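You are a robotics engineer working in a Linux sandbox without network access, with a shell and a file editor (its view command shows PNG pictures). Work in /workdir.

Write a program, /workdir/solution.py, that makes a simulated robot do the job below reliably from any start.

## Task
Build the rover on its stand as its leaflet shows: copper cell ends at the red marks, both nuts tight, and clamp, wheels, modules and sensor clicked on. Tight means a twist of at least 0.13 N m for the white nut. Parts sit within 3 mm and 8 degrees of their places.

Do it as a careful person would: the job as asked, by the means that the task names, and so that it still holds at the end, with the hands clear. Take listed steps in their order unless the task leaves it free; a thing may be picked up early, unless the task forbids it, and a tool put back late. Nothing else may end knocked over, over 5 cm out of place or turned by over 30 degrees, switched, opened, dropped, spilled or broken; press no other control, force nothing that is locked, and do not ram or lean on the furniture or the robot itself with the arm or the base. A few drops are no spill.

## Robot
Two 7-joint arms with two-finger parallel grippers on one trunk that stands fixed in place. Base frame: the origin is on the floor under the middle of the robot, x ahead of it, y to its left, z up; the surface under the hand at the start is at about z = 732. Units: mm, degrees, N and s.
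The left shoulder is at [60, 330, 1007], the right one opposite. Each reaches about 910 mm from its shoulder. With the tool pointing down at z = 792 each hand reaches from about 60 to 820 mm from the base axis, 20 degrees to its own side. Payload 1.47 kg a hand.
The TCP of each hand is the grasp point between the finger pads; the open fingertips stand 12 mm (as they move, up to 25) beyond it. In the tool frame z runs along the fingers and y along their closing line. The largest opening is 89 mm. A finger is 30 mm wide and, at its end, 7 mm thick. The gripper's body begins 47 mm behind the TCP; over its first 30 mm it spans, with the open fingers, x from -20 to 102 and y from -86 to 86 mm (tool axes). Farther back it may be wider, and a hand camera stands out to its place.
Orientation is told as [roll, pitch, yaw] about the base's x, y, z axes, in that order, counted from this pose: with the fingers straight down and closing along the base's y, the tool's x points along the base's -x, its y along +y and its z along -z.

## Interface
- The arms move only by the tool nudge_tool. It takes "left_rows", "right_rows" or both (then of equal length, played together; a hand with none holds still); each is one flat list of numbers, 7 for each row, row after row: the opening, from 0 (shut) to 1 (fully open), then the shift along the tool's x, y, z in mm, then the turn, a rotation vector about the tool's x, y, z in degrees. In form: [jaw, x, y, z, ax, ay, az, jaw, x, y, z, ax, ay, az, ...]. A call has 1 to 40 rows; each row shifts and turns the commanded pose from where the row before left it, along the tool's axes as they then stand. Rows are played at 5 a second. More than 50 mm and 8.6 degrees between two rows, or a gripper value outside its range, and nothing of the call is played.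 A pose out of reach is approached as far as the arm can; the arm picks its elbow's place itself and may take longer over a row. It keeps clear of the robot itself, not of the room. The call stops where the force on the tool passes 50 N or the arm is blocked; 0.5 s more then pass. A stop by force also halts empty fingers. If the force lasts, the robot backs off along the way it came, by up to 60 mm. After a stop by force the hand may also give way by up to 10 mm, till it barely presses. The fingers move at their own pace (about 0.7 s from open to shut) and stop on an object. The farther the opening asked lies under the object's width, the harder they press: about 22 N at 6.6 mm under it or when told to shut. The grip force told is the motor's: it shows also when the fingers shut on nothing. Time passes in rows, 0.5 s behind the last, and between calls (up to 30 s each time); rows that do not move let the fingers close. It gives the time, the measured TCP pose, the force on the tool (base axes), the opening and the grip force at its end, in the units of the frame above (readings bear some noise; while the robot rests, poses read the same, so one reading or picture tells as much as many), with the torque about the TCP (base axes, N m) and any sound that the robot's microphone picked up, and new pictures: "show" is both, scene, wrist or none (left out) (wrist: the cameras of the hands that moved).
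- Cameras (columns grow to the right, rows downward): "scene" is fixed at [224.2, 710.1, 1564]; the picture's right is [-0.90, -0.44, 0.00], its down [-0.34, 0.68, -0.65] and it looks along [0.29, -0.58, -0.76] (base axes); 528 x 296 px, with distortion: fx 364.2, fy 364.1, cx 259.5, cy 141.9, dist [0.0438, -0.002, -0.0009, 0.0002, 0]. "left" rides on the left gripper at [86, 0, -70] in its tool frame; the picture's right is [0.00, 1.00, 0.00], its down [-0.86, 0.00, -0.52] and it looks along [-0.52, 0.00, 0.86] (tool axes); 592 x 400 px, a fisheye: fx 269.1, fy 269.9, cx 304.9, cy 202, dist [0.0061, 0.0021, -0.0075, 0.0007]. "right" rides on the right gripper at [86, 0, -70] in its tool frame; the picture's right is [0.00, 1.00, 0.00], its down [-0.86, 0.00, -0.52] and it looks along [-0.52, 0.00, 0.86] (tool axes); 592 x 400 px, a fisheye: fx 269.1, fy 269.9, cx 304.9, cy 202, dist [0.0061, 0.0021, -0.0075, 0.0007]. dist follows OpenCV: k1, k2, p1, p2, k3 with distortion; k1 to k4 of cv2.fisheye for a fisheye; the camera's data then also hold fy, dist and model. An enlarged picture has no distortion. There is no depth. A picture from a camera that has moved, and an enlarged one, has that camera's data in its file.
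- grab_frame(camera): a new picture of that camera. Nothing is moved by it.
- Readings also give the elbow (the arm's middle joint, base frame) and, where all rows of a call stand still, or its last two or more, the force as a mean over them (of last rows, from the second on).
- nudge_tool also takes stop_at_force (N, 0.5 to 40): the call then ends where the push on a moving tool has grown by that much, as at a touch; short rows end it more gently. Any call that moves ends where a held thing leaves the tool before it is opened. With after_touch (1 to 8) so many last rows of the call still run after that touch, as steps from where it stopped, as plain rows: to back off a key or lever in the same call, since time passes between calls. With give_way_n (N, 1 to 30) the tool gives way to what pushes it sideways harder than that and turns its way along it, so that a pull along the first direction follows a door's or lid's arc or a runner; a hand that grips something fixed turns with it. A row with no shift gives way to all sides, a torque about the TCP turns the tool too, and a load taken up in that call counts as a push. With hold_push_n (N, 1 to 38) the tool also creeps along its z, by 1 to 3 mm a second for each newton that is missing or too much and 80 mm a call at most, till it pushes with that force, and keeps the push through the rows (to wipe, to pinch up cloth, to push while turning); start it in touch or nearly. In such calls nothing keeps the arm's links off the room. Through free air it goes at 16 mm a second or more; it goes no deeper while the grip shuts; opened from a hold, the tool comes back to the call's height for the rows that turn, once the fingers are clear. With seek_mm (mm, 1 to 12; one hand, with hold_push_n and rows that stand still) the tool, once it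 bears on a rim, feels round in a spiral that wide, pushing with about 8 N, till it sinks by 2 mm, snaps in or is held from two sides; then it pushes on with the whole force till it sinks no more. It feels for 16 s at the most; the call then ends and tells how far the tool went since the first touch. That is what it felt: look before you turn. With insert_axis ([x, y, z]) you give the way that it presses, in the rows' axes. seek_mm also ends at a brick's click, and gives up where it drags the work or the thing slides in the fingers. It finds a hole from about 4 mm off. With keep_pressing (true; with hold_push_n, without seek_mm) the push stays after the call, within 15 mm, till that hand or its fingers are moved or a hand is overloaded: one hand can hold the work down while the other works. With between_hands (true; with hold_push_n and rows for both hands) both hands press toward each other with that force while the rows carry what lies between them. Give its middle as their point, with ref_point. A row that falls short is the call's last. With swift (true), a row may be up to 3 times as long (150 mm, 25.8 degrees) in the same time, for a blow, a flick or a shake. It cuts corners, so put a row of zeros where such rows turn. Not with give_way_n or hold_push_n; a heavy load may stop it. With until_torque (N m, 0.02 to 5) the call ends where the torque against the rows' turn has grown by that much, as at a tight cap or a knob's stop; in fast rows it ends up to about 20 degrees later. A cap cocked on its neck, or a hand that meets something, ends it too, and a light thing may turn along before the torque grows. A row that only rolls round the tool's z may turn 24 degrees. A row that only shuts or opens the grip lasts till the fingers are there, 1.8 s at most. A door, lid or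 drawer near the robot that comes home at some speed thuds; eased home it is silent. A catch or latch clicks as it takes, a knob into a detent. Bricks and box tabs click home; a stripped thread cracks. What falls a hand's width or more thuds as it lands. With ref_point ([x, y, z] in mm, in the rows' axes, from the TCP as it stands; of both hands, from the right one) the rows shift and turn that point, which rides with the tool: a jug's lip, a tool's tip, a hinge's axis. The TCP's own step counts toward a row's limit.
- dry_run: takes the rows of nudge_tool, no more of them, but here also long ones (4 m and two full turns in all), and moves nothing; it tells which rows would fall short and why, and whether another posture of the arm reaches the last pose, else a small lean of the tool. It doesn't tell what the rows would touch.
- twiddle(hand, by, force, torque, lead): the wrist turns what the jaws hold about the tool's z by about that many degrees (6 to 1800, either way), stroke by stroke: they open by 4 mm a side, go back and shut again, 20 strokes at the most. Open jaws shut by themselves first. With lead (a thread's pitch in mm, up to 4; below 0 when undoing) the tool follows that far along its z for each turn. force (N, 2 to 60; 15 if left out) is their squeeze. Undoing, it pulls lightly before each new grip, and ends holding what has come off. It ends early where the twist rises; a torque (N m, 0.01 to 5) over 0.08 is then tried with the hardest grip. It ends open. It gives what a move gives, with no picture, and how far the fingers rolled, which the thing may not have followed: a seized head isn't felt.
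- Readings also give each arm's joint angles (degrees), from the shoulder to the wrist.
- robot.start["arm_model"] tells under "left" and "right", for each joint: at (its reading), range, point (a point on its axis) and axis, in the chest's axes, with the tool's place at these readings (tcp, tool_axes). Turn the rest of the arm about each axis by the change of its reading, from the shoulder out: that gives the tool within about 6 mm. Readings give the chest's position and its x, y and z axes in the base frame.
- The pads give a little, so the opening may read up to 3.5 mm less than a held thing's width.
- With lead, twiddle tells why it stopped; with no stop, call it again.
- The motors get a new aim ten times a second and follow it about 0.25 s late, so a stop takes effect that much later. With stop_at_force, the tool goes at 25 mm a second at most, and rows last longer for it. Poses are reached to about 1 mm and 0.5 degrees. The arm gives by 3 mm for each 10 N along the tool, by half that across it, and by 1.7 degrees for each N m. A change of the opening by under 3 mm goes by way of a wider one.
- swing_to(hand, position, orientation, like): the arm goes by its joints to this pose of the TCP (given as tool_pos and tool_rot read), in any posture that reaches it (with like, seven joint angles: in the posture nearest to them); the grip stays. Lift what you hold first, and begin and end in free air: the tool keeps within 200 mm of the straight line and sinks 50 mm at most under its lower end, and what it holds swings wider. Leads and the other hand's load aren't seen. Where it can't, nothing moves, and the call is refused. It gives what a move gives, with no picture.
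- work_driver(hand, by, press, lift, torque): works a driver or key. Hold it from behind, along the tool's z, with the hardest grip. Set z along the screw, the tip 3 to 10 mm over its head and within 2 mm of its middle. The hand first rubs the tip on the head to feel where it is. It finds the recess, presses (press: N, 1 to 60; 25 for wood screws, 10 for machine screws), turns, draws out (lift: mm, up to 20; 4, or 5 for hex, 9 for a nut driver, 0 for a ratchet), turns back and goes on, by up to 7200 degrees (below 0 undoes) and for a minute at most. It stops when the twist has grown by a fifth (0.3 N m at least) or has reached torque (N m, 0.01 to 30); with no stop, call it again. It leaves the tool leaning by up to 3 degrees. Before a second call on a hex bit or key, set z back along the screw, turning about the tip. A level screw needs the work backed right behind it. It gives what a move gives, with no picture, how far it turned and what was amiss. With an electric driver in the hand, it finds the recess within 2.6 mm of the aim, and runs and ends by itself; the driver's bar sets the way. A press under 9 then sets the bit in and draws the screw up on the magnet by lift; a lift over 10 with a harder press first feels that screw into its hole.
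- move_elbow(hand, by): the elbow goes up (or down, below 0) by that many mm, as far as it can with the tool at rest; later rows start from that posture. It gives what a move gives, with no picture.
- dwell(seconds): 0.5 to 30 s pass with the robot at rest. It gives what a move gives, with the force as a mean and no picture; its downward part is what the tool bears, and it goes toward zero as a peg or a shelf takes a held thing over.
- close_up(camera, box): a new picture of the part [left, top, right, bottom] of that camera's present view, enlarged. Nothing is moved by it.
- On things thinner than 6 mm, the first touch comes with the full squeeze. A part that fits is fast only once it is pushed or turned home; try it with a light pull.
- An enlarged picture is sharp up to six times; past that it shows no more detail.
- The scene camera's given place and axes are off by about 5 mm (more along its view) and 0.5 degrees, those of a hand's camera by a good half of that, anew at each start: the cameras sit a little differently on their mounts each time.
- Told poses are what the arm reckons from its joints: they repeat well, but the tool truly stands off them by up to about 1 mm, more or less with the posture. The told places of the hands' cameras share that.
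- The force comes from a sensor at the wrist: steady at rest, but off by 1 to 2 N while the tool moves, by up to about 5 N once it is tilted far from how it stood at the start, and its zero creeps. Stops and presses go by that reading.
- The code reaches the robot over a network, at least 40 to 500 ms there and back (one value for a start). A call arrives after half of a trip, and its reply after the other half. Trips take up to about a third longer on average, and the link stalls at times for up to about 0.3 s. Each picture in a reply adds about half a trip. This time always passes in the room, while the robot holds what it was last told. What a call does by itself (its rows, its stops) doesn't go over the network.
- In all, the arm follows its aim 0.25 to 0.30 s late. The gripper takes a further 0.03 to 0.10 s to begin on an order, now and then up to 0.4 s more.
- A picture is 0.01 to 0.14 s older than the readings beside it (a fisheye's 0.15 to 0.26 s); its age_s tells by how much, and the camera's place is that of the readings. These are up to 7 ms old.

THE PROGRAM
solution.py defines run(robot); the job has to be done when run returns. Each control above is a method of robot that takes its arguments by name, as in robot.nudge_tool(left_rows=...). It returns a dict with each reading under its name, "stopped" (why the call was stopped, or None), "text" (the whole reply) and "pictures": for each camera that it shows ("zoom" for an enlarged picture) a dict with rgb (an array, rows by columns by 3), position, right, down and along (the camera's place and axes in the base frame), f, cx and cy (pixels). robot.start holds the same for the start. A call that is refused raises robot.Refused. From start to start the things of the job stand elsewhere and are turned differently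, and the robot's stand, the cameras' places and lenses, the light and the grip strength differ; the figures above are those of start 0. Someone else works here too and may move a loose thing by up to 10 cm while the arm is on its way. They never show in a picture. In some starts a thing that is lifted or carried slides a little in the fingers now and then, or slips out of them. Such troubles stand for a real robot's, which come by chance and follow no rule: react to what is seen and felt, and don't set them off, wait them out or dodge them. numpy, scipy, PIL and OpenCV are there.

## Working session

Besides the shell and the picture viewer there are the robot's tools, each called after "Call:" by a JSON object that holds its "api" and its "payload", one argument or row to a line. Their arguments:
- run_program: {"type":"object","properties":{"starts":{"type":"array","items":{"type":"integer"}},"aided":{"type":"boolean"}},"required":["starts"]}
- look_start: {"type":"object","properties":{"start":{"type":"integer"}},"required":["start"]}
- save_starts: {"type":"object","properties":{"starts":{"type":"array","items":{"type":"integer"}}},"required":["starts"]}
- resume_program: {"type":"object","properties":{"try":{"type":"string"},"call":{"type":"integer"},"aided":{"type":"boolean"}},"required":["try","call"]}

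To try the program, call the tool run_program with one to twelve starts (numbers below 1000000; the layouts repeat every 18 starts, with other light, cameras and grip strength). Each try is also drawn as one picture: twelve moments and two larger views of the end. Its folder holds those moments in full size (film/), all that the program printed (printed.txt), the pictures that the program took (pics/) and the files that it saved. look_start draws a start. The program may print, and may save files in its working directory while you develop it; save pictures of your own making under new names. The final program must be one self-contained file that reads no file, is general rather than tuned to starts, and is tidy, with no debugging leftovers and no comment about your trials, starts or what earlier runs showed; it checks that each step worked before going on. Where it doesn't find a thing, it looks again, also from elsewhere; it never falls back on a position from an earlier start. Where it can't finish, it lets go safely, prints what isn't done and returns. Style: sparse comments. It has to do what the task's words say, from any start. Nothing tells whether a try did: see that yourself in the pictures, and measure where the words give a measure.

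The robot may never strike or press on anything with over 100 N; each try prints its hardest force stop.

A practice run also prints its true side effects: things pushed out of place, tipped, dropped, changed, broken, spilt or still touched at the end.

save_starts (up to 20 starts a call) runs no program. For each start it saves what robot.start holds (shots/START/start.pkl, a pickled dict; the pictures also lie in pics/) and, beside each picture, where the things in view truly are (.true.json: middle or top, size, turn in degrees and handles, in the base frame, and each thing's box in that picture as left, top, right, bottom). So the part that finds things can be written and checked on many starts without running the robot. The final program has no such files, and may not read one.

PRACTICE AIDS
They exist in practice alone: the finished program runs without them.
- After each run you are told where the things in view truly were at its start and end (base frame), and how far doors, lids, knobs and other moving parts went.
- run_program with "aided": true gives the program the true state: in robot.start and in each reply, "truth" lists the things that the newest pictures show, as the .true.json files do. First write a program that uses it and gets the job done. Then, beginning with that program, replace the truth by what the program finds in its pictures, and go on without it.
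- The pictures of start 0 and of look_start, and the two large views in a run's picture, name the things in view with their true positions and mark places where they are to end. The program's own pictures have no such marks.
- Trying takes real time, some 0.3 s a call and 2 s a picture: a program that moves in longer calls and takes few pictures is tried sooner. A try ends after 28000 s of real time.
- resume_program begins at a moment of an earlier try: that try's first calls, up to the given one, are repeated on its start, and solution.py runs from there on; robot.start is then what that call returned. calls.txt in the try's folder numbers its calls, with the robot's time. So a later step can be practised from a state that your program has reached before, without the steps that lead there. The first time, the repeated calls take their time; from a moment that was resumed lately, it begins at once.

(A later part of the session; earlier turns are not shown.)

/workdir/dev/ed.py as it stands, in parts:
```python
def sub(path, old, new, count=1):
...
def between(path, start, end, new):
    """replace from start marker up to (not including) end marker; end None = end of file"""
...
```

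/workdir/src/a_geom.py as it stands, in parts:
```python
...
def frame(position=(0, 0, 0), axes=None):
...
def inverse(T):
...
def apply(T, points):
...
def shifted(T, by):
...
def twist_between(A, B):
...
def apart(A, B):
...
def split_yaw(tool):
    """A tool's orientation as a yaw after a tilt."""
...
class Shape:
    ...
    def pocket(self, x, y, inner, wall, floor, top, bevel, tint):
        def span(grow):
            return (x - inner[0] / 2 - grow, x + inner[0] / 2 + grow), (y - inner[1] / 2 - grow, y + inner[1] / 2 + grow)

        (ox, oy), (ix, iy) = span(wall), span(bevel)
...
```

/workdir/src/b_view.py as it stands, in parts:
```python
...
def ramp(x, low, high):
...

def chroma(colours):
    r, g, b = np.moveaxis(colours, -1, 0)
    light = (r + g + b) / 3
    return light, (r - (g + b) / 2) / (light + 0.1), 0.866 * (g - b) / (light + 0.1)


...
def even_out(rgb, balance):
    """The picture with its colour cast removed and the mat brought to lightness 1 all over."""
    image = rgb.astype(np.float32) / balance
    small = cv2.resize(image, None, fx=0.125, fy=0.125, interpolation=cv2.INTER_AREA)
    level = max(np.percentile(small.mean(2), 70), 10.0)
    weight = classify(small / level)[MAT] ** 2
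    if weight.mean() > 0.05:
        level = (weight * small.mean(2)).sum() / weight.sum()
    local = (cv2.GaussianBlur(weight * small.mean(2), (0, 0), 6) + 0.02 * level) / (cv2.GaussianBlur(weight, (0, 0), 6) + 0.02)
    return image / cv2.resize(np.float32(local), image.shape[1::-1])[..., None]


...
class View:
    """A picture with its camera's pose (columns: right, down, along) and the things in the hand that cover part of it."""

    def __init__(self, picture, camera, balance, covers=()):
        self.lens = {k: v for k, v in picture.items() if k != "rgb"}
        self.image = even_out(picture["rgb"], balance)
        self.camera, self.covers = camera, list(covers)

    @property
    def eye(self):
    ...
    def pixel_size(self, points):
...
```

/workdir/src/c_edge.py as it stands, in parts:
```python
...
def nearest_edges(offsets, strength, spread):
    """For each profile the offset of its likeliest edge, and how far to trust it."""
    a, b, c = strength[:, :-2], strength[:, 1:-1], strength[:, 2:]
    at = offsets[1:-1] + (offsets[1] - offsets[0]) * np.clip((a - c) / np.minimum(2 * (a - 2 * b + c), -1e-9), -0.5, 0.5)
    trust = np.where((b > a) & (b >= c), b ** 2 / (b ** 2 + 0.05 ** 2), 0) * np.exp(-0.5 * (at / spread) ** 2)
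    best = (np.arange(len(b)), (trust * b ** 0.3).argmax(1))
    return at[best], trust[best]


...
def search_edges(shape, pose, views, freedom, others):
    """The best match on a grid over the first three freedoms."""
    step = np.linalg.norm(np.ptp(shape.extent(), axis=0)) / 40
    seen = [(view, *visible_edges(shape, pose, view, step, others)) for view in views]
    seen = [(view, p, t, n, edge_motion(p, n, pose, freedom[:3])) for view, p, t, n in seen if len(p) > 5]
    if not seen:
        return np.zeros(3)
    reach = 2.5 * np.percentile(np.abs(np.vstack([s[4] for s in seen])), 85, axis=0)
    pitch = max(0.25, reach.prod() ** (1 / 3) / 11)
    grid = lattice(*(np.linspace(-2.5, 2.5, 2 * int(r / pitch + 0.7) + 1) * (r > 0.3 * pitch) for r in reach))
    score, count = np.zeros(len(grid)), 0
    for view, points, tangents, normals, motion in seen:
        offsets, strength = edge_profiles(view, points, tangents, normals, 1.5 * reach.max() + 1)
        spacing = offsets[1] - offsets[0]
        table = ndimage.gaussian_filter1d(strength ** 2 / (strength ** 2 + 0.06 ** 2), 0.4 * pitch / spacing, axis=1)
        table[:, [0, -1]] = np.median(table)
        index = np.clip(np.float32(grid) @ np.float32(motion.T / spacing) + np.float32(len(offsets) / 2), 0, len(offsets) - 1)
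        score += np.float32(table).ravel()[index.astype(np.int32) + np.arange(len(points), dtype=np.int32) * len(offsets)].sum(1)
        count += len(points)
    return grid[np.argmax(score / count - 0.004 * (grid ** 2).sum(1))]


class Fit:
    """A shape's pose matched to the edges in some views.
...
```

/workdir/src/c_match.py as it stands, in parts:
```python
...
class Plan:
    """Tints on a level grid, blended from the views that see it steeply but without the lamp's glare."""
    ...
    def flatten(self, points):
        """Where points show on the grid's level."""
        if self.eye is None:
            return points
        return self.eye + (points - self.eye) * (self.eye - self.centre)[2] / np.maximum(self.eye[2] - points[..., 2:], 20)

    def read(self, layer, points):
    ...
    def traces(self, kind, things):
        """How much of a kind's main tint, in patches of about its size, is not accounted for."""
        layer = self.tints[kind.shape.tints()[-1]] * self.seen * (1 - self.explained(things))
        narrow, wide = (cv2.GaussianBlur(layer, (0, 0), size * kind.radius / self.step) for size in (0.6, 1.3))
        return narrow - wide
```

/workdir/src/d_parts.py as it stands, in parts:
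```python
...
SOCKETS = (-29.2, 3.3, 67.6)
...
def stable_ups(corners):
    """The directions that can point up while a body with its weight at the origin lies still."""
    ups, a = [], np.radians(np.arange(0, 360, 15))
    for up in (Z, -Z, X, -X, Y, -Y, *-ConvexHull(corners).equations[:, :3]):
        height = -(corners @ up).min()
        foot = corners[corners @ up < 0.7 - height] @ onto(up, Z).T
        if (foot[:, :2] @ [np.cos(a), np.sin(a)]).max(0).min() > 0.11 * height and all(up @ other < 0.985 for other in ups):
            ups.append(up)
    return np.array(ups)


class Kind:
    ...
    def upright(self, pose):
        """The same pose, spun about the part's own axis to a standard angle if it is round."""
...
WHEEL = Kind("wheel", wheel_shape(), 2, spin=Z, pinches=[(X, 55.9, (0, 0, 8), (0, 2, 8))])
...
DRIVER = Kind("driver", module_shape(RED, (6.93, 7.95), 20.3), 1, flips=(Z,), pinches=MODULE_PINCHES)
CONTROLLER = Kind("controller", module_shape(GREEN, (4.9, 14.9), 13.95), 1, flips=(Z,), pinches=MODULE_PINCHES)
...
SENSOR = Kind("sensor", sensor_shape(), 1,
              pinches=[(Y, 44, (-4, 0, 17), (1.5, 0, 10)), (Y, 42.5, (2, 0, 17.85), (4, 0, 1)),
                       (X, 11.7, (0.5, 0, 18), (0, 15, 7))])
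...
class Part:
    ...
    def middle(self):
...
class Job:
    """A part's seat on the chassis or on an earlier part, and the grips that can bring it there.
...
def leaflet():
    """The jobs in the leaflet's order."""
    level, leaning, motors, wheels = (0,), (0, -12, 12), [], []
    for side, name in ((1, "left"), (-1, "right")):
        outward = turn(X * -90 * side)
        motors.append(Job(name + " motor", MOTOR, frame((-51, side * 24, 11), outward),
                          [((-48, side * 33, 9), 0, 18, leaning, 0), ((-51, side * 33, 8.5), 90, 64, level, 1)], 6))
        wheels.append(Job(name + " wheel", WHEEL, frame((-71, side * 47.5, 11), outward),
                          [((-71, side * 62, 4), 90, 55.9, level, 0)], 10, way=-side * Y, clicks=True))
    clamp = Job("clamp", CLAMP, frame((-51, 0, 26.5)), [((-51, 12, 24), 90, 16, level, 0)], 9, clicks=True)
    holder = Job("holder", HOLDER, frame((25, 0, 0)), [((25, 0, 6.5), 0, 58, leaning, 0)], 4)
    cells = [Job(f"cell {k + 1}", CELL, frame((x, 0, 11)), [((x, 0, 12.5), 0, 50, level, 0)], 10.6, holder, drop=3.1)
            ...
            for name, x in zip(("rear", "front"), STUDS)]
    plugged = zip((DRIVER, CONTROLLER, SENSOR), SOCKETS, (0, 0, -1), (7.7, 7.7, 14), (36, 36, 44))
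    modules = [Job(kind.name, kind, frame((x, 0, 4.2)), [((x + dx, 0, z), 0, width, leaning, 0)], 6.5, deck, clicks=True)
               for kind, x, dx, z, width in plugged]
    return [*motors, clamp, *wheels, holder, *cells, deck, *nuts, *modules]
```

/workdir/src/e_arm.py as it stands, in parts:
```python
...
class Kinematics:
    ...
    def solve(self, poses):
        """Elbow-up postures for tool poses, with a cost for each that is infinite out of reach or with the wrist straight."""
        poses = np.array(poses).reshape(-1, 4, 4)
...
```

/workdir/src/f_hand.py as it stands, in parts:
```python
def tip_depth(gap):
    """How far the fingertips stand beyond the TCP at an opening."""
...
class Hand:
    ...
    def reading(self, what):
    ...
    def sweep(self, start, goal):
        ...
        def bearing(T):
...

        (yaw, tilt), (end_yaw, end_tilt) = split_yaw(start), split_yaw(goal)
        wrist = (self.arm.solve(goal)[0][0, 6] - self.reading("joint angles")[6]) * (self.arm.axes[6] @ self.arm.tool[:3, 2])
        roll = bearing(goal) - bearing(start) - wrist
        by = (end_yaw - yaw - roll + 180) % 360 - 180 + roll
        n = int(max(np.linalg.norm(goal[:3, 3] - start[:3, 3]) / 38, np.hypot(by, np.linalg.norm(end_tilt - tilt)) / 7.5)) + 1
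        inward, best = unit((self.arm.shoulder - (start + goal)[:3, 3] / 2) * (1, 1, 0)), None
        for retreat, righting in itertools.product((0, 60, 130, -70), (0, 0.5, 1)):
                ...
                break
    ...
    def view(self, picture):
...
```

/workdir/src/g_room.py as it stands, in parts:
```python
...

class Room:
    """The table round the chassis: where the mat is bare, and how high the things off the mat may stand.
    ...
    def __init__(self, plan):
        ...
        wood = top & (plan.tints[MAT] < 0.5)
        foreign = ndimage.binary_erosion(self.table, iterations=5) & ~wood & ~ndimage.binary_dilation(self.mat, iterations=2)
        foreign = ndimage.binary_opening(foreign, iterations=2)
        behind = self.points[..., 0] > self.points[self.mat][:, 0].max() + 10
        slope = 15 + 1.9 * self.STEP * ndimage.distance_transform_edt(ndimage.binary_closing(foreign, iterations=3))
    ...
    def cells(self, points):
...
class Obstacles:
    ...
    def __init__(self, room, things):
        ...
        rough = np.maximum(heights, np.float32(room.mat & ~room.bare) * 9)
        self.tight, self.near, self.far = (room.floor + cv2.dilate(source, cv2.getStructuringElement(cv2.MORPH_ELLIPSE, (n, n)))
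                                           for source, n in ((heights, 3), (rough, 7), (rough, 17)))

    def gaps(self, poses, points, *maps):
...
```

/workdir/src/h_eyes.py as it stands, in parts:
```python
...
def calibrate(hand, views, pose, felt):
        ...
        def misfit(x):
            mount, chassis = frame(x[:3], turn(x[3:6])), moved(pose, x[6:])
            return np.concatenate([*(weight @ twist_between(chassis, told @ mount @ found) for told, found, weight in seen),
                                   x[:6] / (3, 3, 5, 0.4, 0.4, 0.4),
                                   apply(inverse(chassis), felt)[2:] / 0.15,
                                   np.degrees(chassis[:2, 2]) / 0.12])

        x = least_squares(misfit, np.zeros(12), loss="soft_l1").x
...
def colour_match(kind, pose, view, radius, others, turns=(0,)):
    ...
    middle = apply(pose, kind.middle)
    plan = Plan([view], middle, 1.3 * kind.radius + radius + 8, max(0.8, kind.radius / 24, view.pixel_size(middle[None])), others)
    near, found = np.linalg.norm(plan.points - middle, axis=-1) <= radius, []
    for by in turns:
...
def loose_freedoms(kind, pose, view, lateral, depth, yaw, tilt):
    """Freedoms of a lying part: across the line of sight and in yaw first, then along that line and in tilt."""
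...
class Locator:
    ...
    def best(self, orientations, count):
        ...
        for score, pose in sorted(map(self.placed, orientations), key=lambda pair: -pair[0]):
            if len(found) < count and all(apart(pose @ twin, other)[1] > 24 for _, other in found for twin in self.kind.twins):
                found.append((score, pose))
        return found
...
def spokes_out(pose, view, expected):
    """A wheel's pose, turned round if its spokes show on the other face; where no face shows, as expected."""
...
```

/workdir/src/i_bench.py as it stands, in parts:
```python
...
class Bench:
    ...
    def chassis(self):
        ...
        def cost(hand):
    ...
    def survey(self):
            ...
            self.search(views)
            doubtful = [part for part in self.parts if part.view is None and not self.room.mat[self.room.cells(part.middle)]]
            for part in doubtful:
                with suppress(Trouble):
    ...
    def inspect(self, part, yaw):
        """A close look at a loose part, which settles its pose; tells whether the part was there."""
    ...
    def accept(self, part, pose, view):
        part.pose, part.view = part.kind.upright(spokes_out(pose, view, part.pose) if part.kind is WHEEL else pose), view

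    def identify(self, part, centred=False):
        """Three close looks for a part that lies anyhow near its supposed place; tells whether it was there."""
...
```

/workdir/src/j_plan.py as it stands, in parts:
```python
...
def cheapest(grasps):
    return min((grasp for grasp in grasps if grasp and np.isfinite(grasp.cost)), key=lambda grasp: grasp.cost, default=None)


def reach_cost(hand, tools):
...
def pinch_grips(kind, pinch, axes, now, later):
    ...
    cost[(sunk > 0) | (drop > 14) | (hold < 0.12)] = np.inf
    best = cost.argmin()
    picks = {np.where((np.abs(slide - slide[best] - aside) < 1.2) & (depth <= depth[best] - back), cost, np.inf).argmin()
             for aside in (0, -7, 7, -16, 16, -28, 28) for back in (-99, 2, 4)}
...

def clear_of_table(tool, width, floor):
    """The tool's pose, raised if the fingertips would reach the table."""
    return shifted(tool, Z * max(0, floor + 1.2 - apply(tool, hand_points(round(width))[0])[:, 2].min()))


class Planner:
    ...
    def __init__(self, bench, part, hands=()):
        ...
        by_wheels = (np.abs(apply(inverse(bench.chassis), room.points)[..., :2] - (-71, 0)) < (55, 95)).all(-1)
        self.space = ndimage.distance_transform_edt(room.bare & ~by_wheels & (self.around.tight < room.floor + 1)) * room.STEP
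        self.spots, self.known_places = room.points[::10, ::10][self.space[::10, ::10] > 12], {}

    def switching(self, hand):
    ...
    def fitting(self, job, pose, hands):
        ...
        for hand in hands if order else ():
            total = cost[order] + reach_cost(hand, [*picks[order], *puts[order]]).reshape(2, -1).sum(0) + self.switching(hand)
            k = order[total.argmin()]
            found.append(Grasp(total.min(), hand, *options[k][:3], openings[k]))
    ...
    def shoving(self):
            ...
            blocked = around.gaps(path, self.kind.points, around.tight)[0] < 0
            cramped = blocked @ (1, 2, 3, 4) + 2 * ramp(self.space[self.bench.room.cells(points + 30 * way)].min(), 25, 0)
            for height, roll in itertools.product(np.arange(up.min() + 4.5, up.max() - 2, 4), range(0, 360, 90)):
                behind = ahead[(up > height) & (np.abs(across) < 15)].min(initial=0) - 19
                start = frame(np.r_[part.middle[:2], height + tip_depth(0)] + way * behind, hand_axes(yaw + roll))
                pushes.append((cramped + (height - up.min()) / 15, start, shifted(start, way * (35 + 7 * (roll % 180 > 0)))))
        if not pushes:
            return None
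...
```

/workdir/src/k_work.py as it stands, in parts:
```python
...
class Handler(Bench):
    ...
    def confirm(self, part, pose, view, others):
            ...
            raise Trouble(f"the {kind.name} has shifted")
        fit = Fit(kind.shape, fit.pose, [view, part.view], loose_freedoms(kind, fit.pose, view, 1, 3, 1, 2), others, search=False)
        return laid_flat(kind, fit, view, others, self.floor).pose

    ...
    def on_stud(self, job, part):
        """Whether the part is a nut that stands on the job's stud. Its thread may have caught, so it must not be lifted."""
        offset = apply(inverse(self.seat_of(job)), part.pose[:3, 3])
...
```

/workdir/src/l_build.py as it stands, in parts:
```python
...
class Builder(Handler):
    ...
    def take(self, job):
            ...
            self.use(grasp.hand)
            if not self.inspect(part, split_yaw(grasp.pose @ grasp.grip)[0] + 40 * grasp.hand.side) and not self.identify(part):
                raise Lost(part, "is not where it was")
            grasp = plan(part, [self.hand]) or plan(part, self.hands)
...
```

```bash
cd /workdir; python3 - <<'E'
exec(open('dev/ed.py').read())
sub('src/a_geom.py','''            return (x - inner[0] / 2 - grow, x + inner[0] / 2 + grow), (y - inner[1] / 2 - grow, y + inner[1] / 2 + grow)
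''','''            return [(middle - size / 2 - grow, middle + size / 2 + grow) for middle, size in zip((x, y), inner)]
''')
sub('src/b_view.py','''    local = (cv2.GaussianBlur(weight * small.mean(2), (0, 0), 6) + 0.02 * level) / (cv2.GaussianBlur(weight, (0, 0), 6) + 0.02)
''','''    local = (blur(weight * small.mean(2), 6) + 0.02 * level) / (blur(weight, 6) + 0.02)
''')
sub('src/b_view.py','def chroma(','''def blur(layer, sigma):
    return cv2.GaussianBlur(layer, (0, 0), sigma)


def chroma(''')
sub('src/c_match.py','''        narrow, wide = (cv2.GaussianBlur(layer, (0, 0), size * kind.radius / self.step) for size in (0.6, 1.3))
        return narrow - wide''','''        return blur(layer, 0.6 * kind.radius / self.step) - blur(layer, 1.3 * kind.radius / self.step)''')
sub('src/b_view.py','"""A picture with its camera\'s pose (columns: right, down, along) and the things in the hand that cover part of it."""','"""A picture with its camera\'s pose (columns: right, down, along) and the near things that cover part of it."""')
sub('src/c_edge.py','''    at = offsets[1:-1] + (offsets[1] - offsets[0]) * np.clip((a - c) / np.minimum(2 * (a - 2 * b + c), -1e-9), -0.5, 0.5)
''','''    vertex = np.clip((a - c) / np.minimum(2 * (a - 2 * b + c), -1e-9), -0.5, 0.5)
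    at = offsets[1:-1] + (offsets[1] - offsets[0]) * vertex
''')
sub('src/c_edge.py','''        index = np.clip(np.float32(grid) @ np.float32(motion.T / spacing) + np.float32(len(offsets) / 2), 0, len(offsets) - 1)
        score += np.float32(table).ravel()[index.astype(np.int32) + np.arange(len(points), dtype=np.int32) * len(offsets)].sum(1)
''','''        column = np.float32(grid) @ np.float32(motion.T / spacing) + np.float32(len(offsets) / 2)
        row = np.arange(len(points), dtype=np.int32) * len(offsets)
        score += np.float32(table).ravel()[np.clip(column, 0, len(offsets) - 1).astype(np.int32) + row].sum(1)
''')
sub('src/c_match.py','''        return self.eye + (points - self.eye) * (self.eye - self.centre)[2] / np.maximum(self.eye[2] - points[..., 2:], 20)
''','''        below = np.maximum(self.eye[2] - points[..., 2:], 20)
        return self.eye + (points - self.eye) * (self.eye - self.centre)[2] / below
''')
sub('src/d_parts.py','''        if (foot[:, :2] @ [np.cos(a), np.sin(a)]).max(0).min() > 0.11 * height and all(up @ other < 0.985 for other in ups):
''','''        support = (foot[:, :2] @ [np.cos(a), np.sin(a)]).max(0).min()
        if support > 0.11 * height and all(up @ other < 0.985 for other in ups):
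''')
sub('src/d_parts.py','''    plugged = zip((DRIVER, CONTROLLER, SENSOR), SOCKETS, (0, 0, -1), (7.7, 7.7, 14), (36, 36, 44))
    modules = [Job(kind.name, kind, frame((x, 0, 4.2)), [((x + dx, 0, z), 0, width, leaning, 0)], 6.5, deck, clicks=True)
               for kind, x, dx, z, width in plugged]
''','''    plugged = [(DRIVER, (0, 0, 7.7), 36), (CONTROLLER, (0, 0, 7.7), 36), (SENSOR, (-1, 0, 14), 44)]
    modules = [Job(kind.name, kind, frame((x, 0, 4.2)), [(x * X + tip, 0, width, leaning, 0)], 6.5, deck, clicks=True)
               for (kind, tip, width), x in zip(plugged, SOCKETS)]
''')
sub('src/e_arm.py','"""Elbow-up postures for tool poses, with a cost for each that is infinite out of reach or with the wrist straight."""','"""Elbow-up postures for tool poses, and their costs: infinite out of reach or with the wrist straight."""')
sub('src/f_hand.py','''        wrist = (self.arm.solve(goal)[0][0, 6] - self.reading("joint angles")[6]) * (self.arm.axes[6] @ self.arm.tool[:3, 2])
        roll = bearing(goal) - bearing(start) - wrist
''','''        wrist = self.arm.solve(goal)[0][0, 6] - self.reading("joint angles")[6]
        roll = bearing(goal) - bearing(start) - wrist * (self.arm.axes[6] @ self.arm.tool[:3, 2])
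''')
sub('src/f_hand.py','''        n = int(max(np.linalg.norm(goal[:3, 3] - start[:3, 3]) / 38, np.hypot(by, np.linalg.norm(end_tilt - tilt)) / 7.5)) + 1
''','''        n = int(max(apart(start, goal)[0] / 38, np.hypot(by, np.linalg.norm(end_tilt - tilt)) / 7.5)) + 1
''')
sub('src/g_room.py','''        foreign = ndimage.binary_erosion(self.table, iterations=5) & ~wood & ~ndimage.binary_dilation(self.mat, iterations=2)
        foreign = ndimage.binary_opening(foreign, iterations=2)
''','''        off_mat = ndimage.binary_erosion(self.table, iterations=5) & ~ndimage.binary_dilation(self.mat, iterations=2)
        foreign = ndimage.binary_opening(off_mat & ~wood, iterations=2)
''')
sub('src/g_room.py','''        self.tight, self.near, self.far = (room.floor + cv2.dilate(source, cv2.getStructuringElement(cv2.MORPH_ELLIPSE, (n, n)))
                                           for source, n in ((heights, 3), (rough, 7), (rough, 17)))
''','''        self.tight, self.near, self.far = (room.floor + widen(*pair) for pair in ((heights, 3), (rough, 7), (rough, 17)))
''')
sub('src/g_room.py','''        self.tight, self.near, self.far = (room.floor + widen(*pair) for pair in ((heights, 3), (rough, 7), (rough, 17)))
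''','''        self.tight = room.floor + widen(heights, 3)
        self.near, self.far = room.floor + widen(rough, 7), room.floor + widen(rough, 17)
''')
sub('src/g_room.py','class Room:','''def widen(layer, size):
    return cv2.dilate(layer, cv2.getStructuringElement(cv2.MORPH_ELLIPSE, (size, size)))


class Room:''')
sub('src/h_eyes.py','''            return np.concatenate([*(weight @ twist_between(chassis, told @ mount @ found) for told, found, weight in seen),
                                   x[:6] / (3, 3, 5, 0.4, 0.4, 0.4),
                                   apply(inverse(chassis), felt)[2:] / 0.15,
                                   np.degrees(chassis[:2, 2]) / 0.12])
''','''            sights = [weight @ twist_between(chassis, told @ mount @ found) for told, found, weight in seen]
            touch, tilt = apply(inverse(chassis), felt)[2:], np.degrees(chassis[:2, 2])
            return np.concatenate([*sights, x[:6] / (3, 3, 5, 0.4, 0.4, 0.4), touch / 0.15, tilt / 0.12])
''')
sub('src/h_eyes.py','''    plan = Plan([view], middle, 1.3 * kind.radius + radius + 8, max(0.8, kind.radius / 24, view.pixel_size(middle[None])), others)
''','''    step = max(0.8, kind.radius / 24, view.pixel_size(middle[None]))
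    plan = Plan([view], middle, 1.3 * kind.radius + radius + 8, step, others)
''')
sub('src/h_eyes.py','''            if len(found) < count and all(apart(pose @ twin, other)[1] > 24 for _, other in found for twin in self.kind.twins):
''','''            swings = (apart(pose @ twin, other)[1] for _, other in found for twin in self.kind.twins)
            if len(found) < count and all(swing > 24 for swing in swings):
''')
sub('src/i_bench.py','''            doubtful = [part for part in self.parts if part.view is None and''','''            doubtful = [part for part in self.parts
                        if part.view is None and''')
sub('src/i_bench.py','''        part.pose, part.view = part.kind.upright(spokes_out(pose, view, part.pose) if part.kind is WHEEL else pose), view
''','''        part.pose = part.kind.upright(spokes_out(pose, view, part.pose) if part.kind is WHEEL else pose)
        part.view = view
''')
sub('src/j_plan.py','''    return min((grasp for grasp in grasps if grasp and np.isfinite(grasp.cost)), key=lambda grasp: grasp.cost, default=None)
''','''    possible = (grasp for grasp in grasps if grasp and np.isfinite(grasp.cost))
    return min(possible, key=lambda grasp: grasp.cost, default=None)
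''')
between('src/j_plan.py','    best = cost.argmin()\n    picks','\n\n\ndef clear_of_table','''    best, picks = cost.argmin(), set()
    for aside, back in itertools.product((0, -7, 7, -16, 16, -28, 28), (-99, 2, 4)):
        near = (np.abs(slide - slide[best] - aside) < 1.2) & (depth <= depth[best] - back)
        picks.add(np.where(near, cost, np.inf).argmin())
    return [(frame(tips[k] - axes[:, 2] * tip_depth(width), axes), cost[k])
            for k in sorted(picks, key=cost.__getitem__) if cost[k] < cost[best] + 1.5]''')
sub('src/j_plan.py','''        self.space = ndimage.distance_transform_edt(room.bare & ~by_wheels & (self.around.tight < room.floor + 1)) * room.STEP
''','''        free = room.bare & ~by_wheels & (self.around.tight < room.floor + 1)
        self.space = ndimage.distance_transform_edt(free) * room.STEP
''')
sub('src/j_plan.py','''            total = cost[order] + reach_cost(hand, [*picks[order], *puts[order]]).reshape(2, -1).sum(0) + self.switching(hand)
''','''            reach = reach_cost(hand, [*picks[order], *puts[order]]).reshape(2, -1).sum(0)
            total = cost[order] + reach + self.switching(hand)
''')
sub('src/j_plan.py','''            cramped = blocked @ (1, 2, 3, 4) + 2 * ramp(self.space[self.bench.room.cells(points + 30 * way)].min(), 25, 0)
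''','''            space = self.space[self.bench.room.cells(points + 30 * way)].min()
            cramped = blocked @ (1, 2, 3, 4) + 2 * ramp(space, 25, 0)
''')
sub('src/j_plan.py','''                pushes.append((cramped + (height - up.min()) / 15, start, shifted(start, way * (35 + 7 * (roll % 180 > 0)))))
''','''                end = shifted(start, way * (35 + 7 * (roll % 180 > 0)))
                pushes.append((cramped + (height - up.min()) / 15, start, end))
''')
sub('src/k_work.py','''        fit = Fit(kind.shape, fit.pose, [view, part.view], loose_freedoms(kind, fit.pose, view, 1, 3, 1, 2), others, search=False)
''','''        free = loose_freedoms(kind, fit.pose, view, 1, 3, 1, 2)
        fit = Fit(kind.shape, fit.pose, [view, part.view], free, others, search=False)
''')
sub('src/k_work.py','"""Whether the part is a nut that stands on the job\'s stud. Its thread may have caught, so it must not be lifted."""','"""Whether the part is a nut on the job\'s stud. Its thread may have caught, so it must not be lifted."""')
sub('src/l_build.py','''            if not self.inspect(part, split_yaw(grasp.pose @ grasp.grip)[0] + 40 * grasp.hand.side) and not self.identify(part):
''','''            yaw = split_yaw(grasp.pose @ grasp.grip)[0] + 40 * grasp.hand.side
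            if not self.inspect(part, yaw) and not self.identify(part):
''')
E
python3 dev/fold.py w | grep -c .; awk 'length>120{print FILENAME":"FNR": "$0}' src/*.py; dev/mk.sh; cat dev/t11.py
```

```text
32
2324 solution.py
exec(open('/workdir/dev/lib.py').read())
M=L('dev/mounts.pkl'); B=L('dev/balances.pkl')
class Rb: pass
def offline(s,cls):
    d=D(s); r=Rb(); r.start=L(f'shots/{s}/start.pkl'); b=cls(r)
    for h in b.hands: h.mount,h.chassis=M[s,h.name]; h.balance=B[s,h.name]
    b.hand=b.hands[0]; vs=[mkview(d[f'survey_{h}{k}'],M[s,h][0],B[s,h]) for h in ('left','right') for k in range(4)]
    b.room=Room(Plan(vs,b.chassis[:3,3]-Z*26,(400,520),2.)); b.search(vs)
    for p in b.parts: b.room.forget(p.kind.shape,p.pose,p.kind.rest==0)
    return b,r
if __name__=='__main__':
  for s in map(int,sys.argv[1:]):
    b,r=offline(s,Builder)
    print('start',s,b.chassis[:3,3],len(b.parts)); t0=time.time(); out=[]
    for job in leaflet():
        for k in range(6):
            try: part,plan,g=b.choose(job)
            except Trouble as e: out.append(job.name+' NONE'); part=b.loose(job.kind)[0]; break
            b.hand=g.hand; b.width=g.width; o=b.way_out(part,g.pose@g.grip); out+=['OUT %s'%o.round()]*bool(o.any()); lean=lambda T:np.degrees(np.arctan2(T[2,0],-T[2,2]))
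            if g.goal is None: out.append('%s %s%.1f'%(job.name[:7],g.hand.name[0],g.cost)); break
            out.append('[%s%s %.1f %.0f>%.0f by %.0f]'%('ASIDE '+part.kind.name+' ' if plan==b.aside else '',g.hand.name[0],g.cost,lean(g.pose@g.grip),lean(g.goal@g.grip),np.linalg.norm(g.goal[:2,3]-g.pose[:2,3]))); part.pose=part.kind.settled(g.goal,b.room.floor)
        part.fitted=inverse(b.chassis)@b.seat_of(job); job.part=part
    print('  ','; '.join(out),'%.1fs'%(time.time()-t0))
```

```bash
cd /workdir; ls; ls dev; wc -l src/*.py; cat dev/mk.sh; cat dev/t11.py
```

```text
__pycache__
dev
old
pics
runs
shots
solution.py
src
start0
balances.pkl
base.py
bias.py
collect1.py
collect_last.py
colours.npy
d1.py
d2.py
d3.py
d4.py
d5.py
dims.py
drops.py
ed.py
fold.py
full.py
k1.py
k2.py
lg.sh
lib.py
m.py
main1.py
main2.py
main3.py
main4.py
mk.sh
mont.py
mountL0.pkl
mounts.pkl
ortho.py
poses.pkl
show.py
sum.py
t1.py
t10.py
t11.py
t12.py
t13.py
t14.py
t15.py
t16.py
t17.py
t18.py
t19.py
t2.py
t20.py
t21.py
t22.py
t23.py
t24.py
t25.py
t26.py
t27.py
t28.py
t29.py
t3.py
t30.py
t31.py
t32.py
t4.py
t5.py
t6.py
t7.py
t8.py
t9.py
wrap.py
   235 src/a_geom.py
   106 src/b_view.py
   100 src/c_edge.py
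    86 src/c_match.py
   237 src/d_parts.py
    60 src/e_arm.py
   195 src/f_hand.py
    86 src/g_room.py
   256 src/h_eyes.py
   303 src/i_bench.py
   242 src/j_plan.py
   252 src/k_work.py
   166 src/l_build.py
  2324 total
#!/bin/bash
# mk.sh [main] : dev build; no argument: final build
cd /workdir; if [ -z "$1" ]; then cat src/*.py > solution.py; else cat src/*.py dev/wrap.py dev/$1.py > solution.py; fi; python3 -m py_compile solution.py && wc -l solution.py
exec(open('/workdir/dev/lib.py').read())
M=L('dev/mounts.pkl'); B=L('dev/balances.pkl')
class Rb: pass
def offline(s,cls):
    d=D(s); r=Rb(); r.start=L(f'shots/{s}/start.pkl'); b=cls(r)
    for h in b.hands: h.mount,h.chassis=M[s,h.name]; h.balance=B[s,h.name]
    b.hand=b.hands[0]; vs=[mkview(d[f'survey_{h}{k}'],M[s,h][0],B[s,h]) for h in ('left','right') for k in range(4)]
    b.room=Room(Plan(vs,b.chassis[:3,3]-Z*26,(400,520),2.)); b.search(vs)
    for p in b.parts: b.room.forget(p.kind.shape,p.pose,p.kind.rest==0)
    return b,r
if __name__=='__main__':
  for s in map(int,sys.argv[1:]):
    b,r=offline(s,Builder)
    print('start',s,b.chassis[:3,3],len(b.parts)); t0=time.time(); out=[]
    for job in leaflet():
        for k in range(6):
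            try: part,plan,g=b.choose(job)
            except Trouble as e: out.append(job.name+' NONE'); part=b.loose(job.kind)[0]; break
            b.hand=g.hand; b.width=g.width; o=b.way_out(part,g.pose@g.grip); out+=['OUT %s'%o.round()]*bool(o.any()); lean=lambda T:np.degrees(np.arctan2(T[2,0],-T[2,2]))
            if g.goal is None: out.append('%s %s%.1f'%(job.name[:7],g.hand.name[0],g.cost)); break
            out.append('[%s%s %.1f %.0f>%.0f by %.0f]'%('ASIDE '+part.kind.name+' ' if plan==b.aside else '',g.hand.name[0],g.cost,lean(g.pose@g.grip),lean(g.goal@g.grip),np.linalg.norm(g.goal[:2,3]-g.pose[:2,3]))); part.pose=part.kind.settled(g.goal,b.room.floor)
        part.fitted=inverse(b.chassis)@b.seat_of(job); job.part=part
    print('  ','; '.join(out),'%.1fs'%(time.time()-t0))
```

```bash
cd /workdir; time python3 dev/t11.py 1 3 4 5; time python3 dev/t30.py 1 20:62; time python3 dev/t32.py; dev/mk.sh full
```

```text
start 1 [600.22 -51.33 756.95] 16
   [l 5.9 45>-30 by 184]; left mo l0.0; [l 7.5 -10>65 by 32]; right m l0.0; clamp l0.0; [l 4.2 -30>60 by 17]; left wh l0.0; [ASIDE holder l 1.7 0>0 by 174]; [l 5.1 -30>60 by 121]; right w l0.0; holder l0.1; cell 1 l0.1; cell 2 l0.4; cell 3 r1.0; cell 4 r0.8; deck r1.3; rear nu r0.0; front n r1.0; driver r1.5; control r0.0; sensor r2.7 11.6s
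start 3 [500.64  -0.83 757.35] 16
   [l 4.7 -20>55 by 79]; left mo l0.0; [l 4.2 -20>55 by 49]; right m l0.0; clamp l0.6; [l 4.4 -30>60 by 114]; left wh l0.0; [ASIDE holder l 2.2 0>0 by 229]; [l 5.7 -30>60 by 98]; right w l0.5; holder l0.0; cell 1 l0.0; cell 2 l0.1; cell 3 l0.4; cell 4 l0.6; deck l0.0; rear nu l0.9; front n r1.2; [r 2.9 -10>-10 by 95]; driver r0.0; control r0.4; sensor r0.3 12.7s
start 4 [501.87  50.53 758.89] 16
   [l 6.7 45>-30 by 45]; left mo l0.0; [l 5.1 -10>65 by 16]; right m l0.0; clamp r1.8; [l 5.9 -30>60 by 57]; [ASIDE deck l 1.4 0>0 by 181]; left wh l0.0; OUT [-12.   3.   0.]; [ASIDE holder r 3.0 0>0 by 291]; [l 6.9 -30>60 by 162]; right w l0.1; holder r0.8; cell 1 r0.0; cell 2 r0.1; cell 3 r0.5; cell 4 r0.8; deck l0.8; rear nu l0.4; front n l0.5; driver l0.1; control r0.8; sensor r0.1 10.7s
start 5 [600.37 -48.19 757.26] 16
   [l 6.8 -10>65 by 83]; left mo l0.0; [l 6.2 -10>65 by 23]; right m l0.0; clamp l0.0; [l 4.3 -30>60 by 50]; left wh l0.0; [l 4.4 -30>60 by 59]; right w l0.0; holder l2.7; cell 1 l0.0; cell 2 l0.4; cell 3 l0.9; cell 4 r1.1; deck r1.3; rear nu r1.1; front n r1.5; driver r0.0; control r0.0; sensor r0.0 9.3s
20:62 right was [ 0.51 -0.17 -0.21 -0.58 -0.11 -0.06] [  1.19   0.89 -90.08]
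    0 [0.26 0.16 1.33] [-0.26 -0.03 -0.02] [599.8  -48.52 757.99] [ -0.01   0.11 -90.1 ] [0.65 0.63 0.64 0.62 0.68] 6.4s
20:62 left was [ 0.22 -0.87 -0.39  0.16 -0.11 -0.07] [  0.02   0.12 -90.59]
    0 [ 0.31 -1.39  0.14] [ 0.1  -0.13 -0.09] [601.72 -49.81 758.17] [ -0.     0.05 -90.57] [0.68 0.69 0.73 0.68 0.74] 6.0s
/workdir/runs/020_start59/pics/190_zoom.png [628.52 -12.73 894.31]
/workdir/runs/020_start59/pics/193_zoom.png [642.45 186.43 940.84]
/workdir/runs/020_start59/pics/195_zoom.png [471.62 200.93 895.33]
23.078492879867554 0.6438531695230986 [599.06 130.8  737.63] [-0. -0.  1.]
221
2482 solution.py
real	1m6.695s
user	1m5.371s
sys	0m0.919s

real	0m13.414s
user	0m12.322s
sys	0m0.832s

real	0m23.895s
user	0m23.194s
sys	0m0.471s
```

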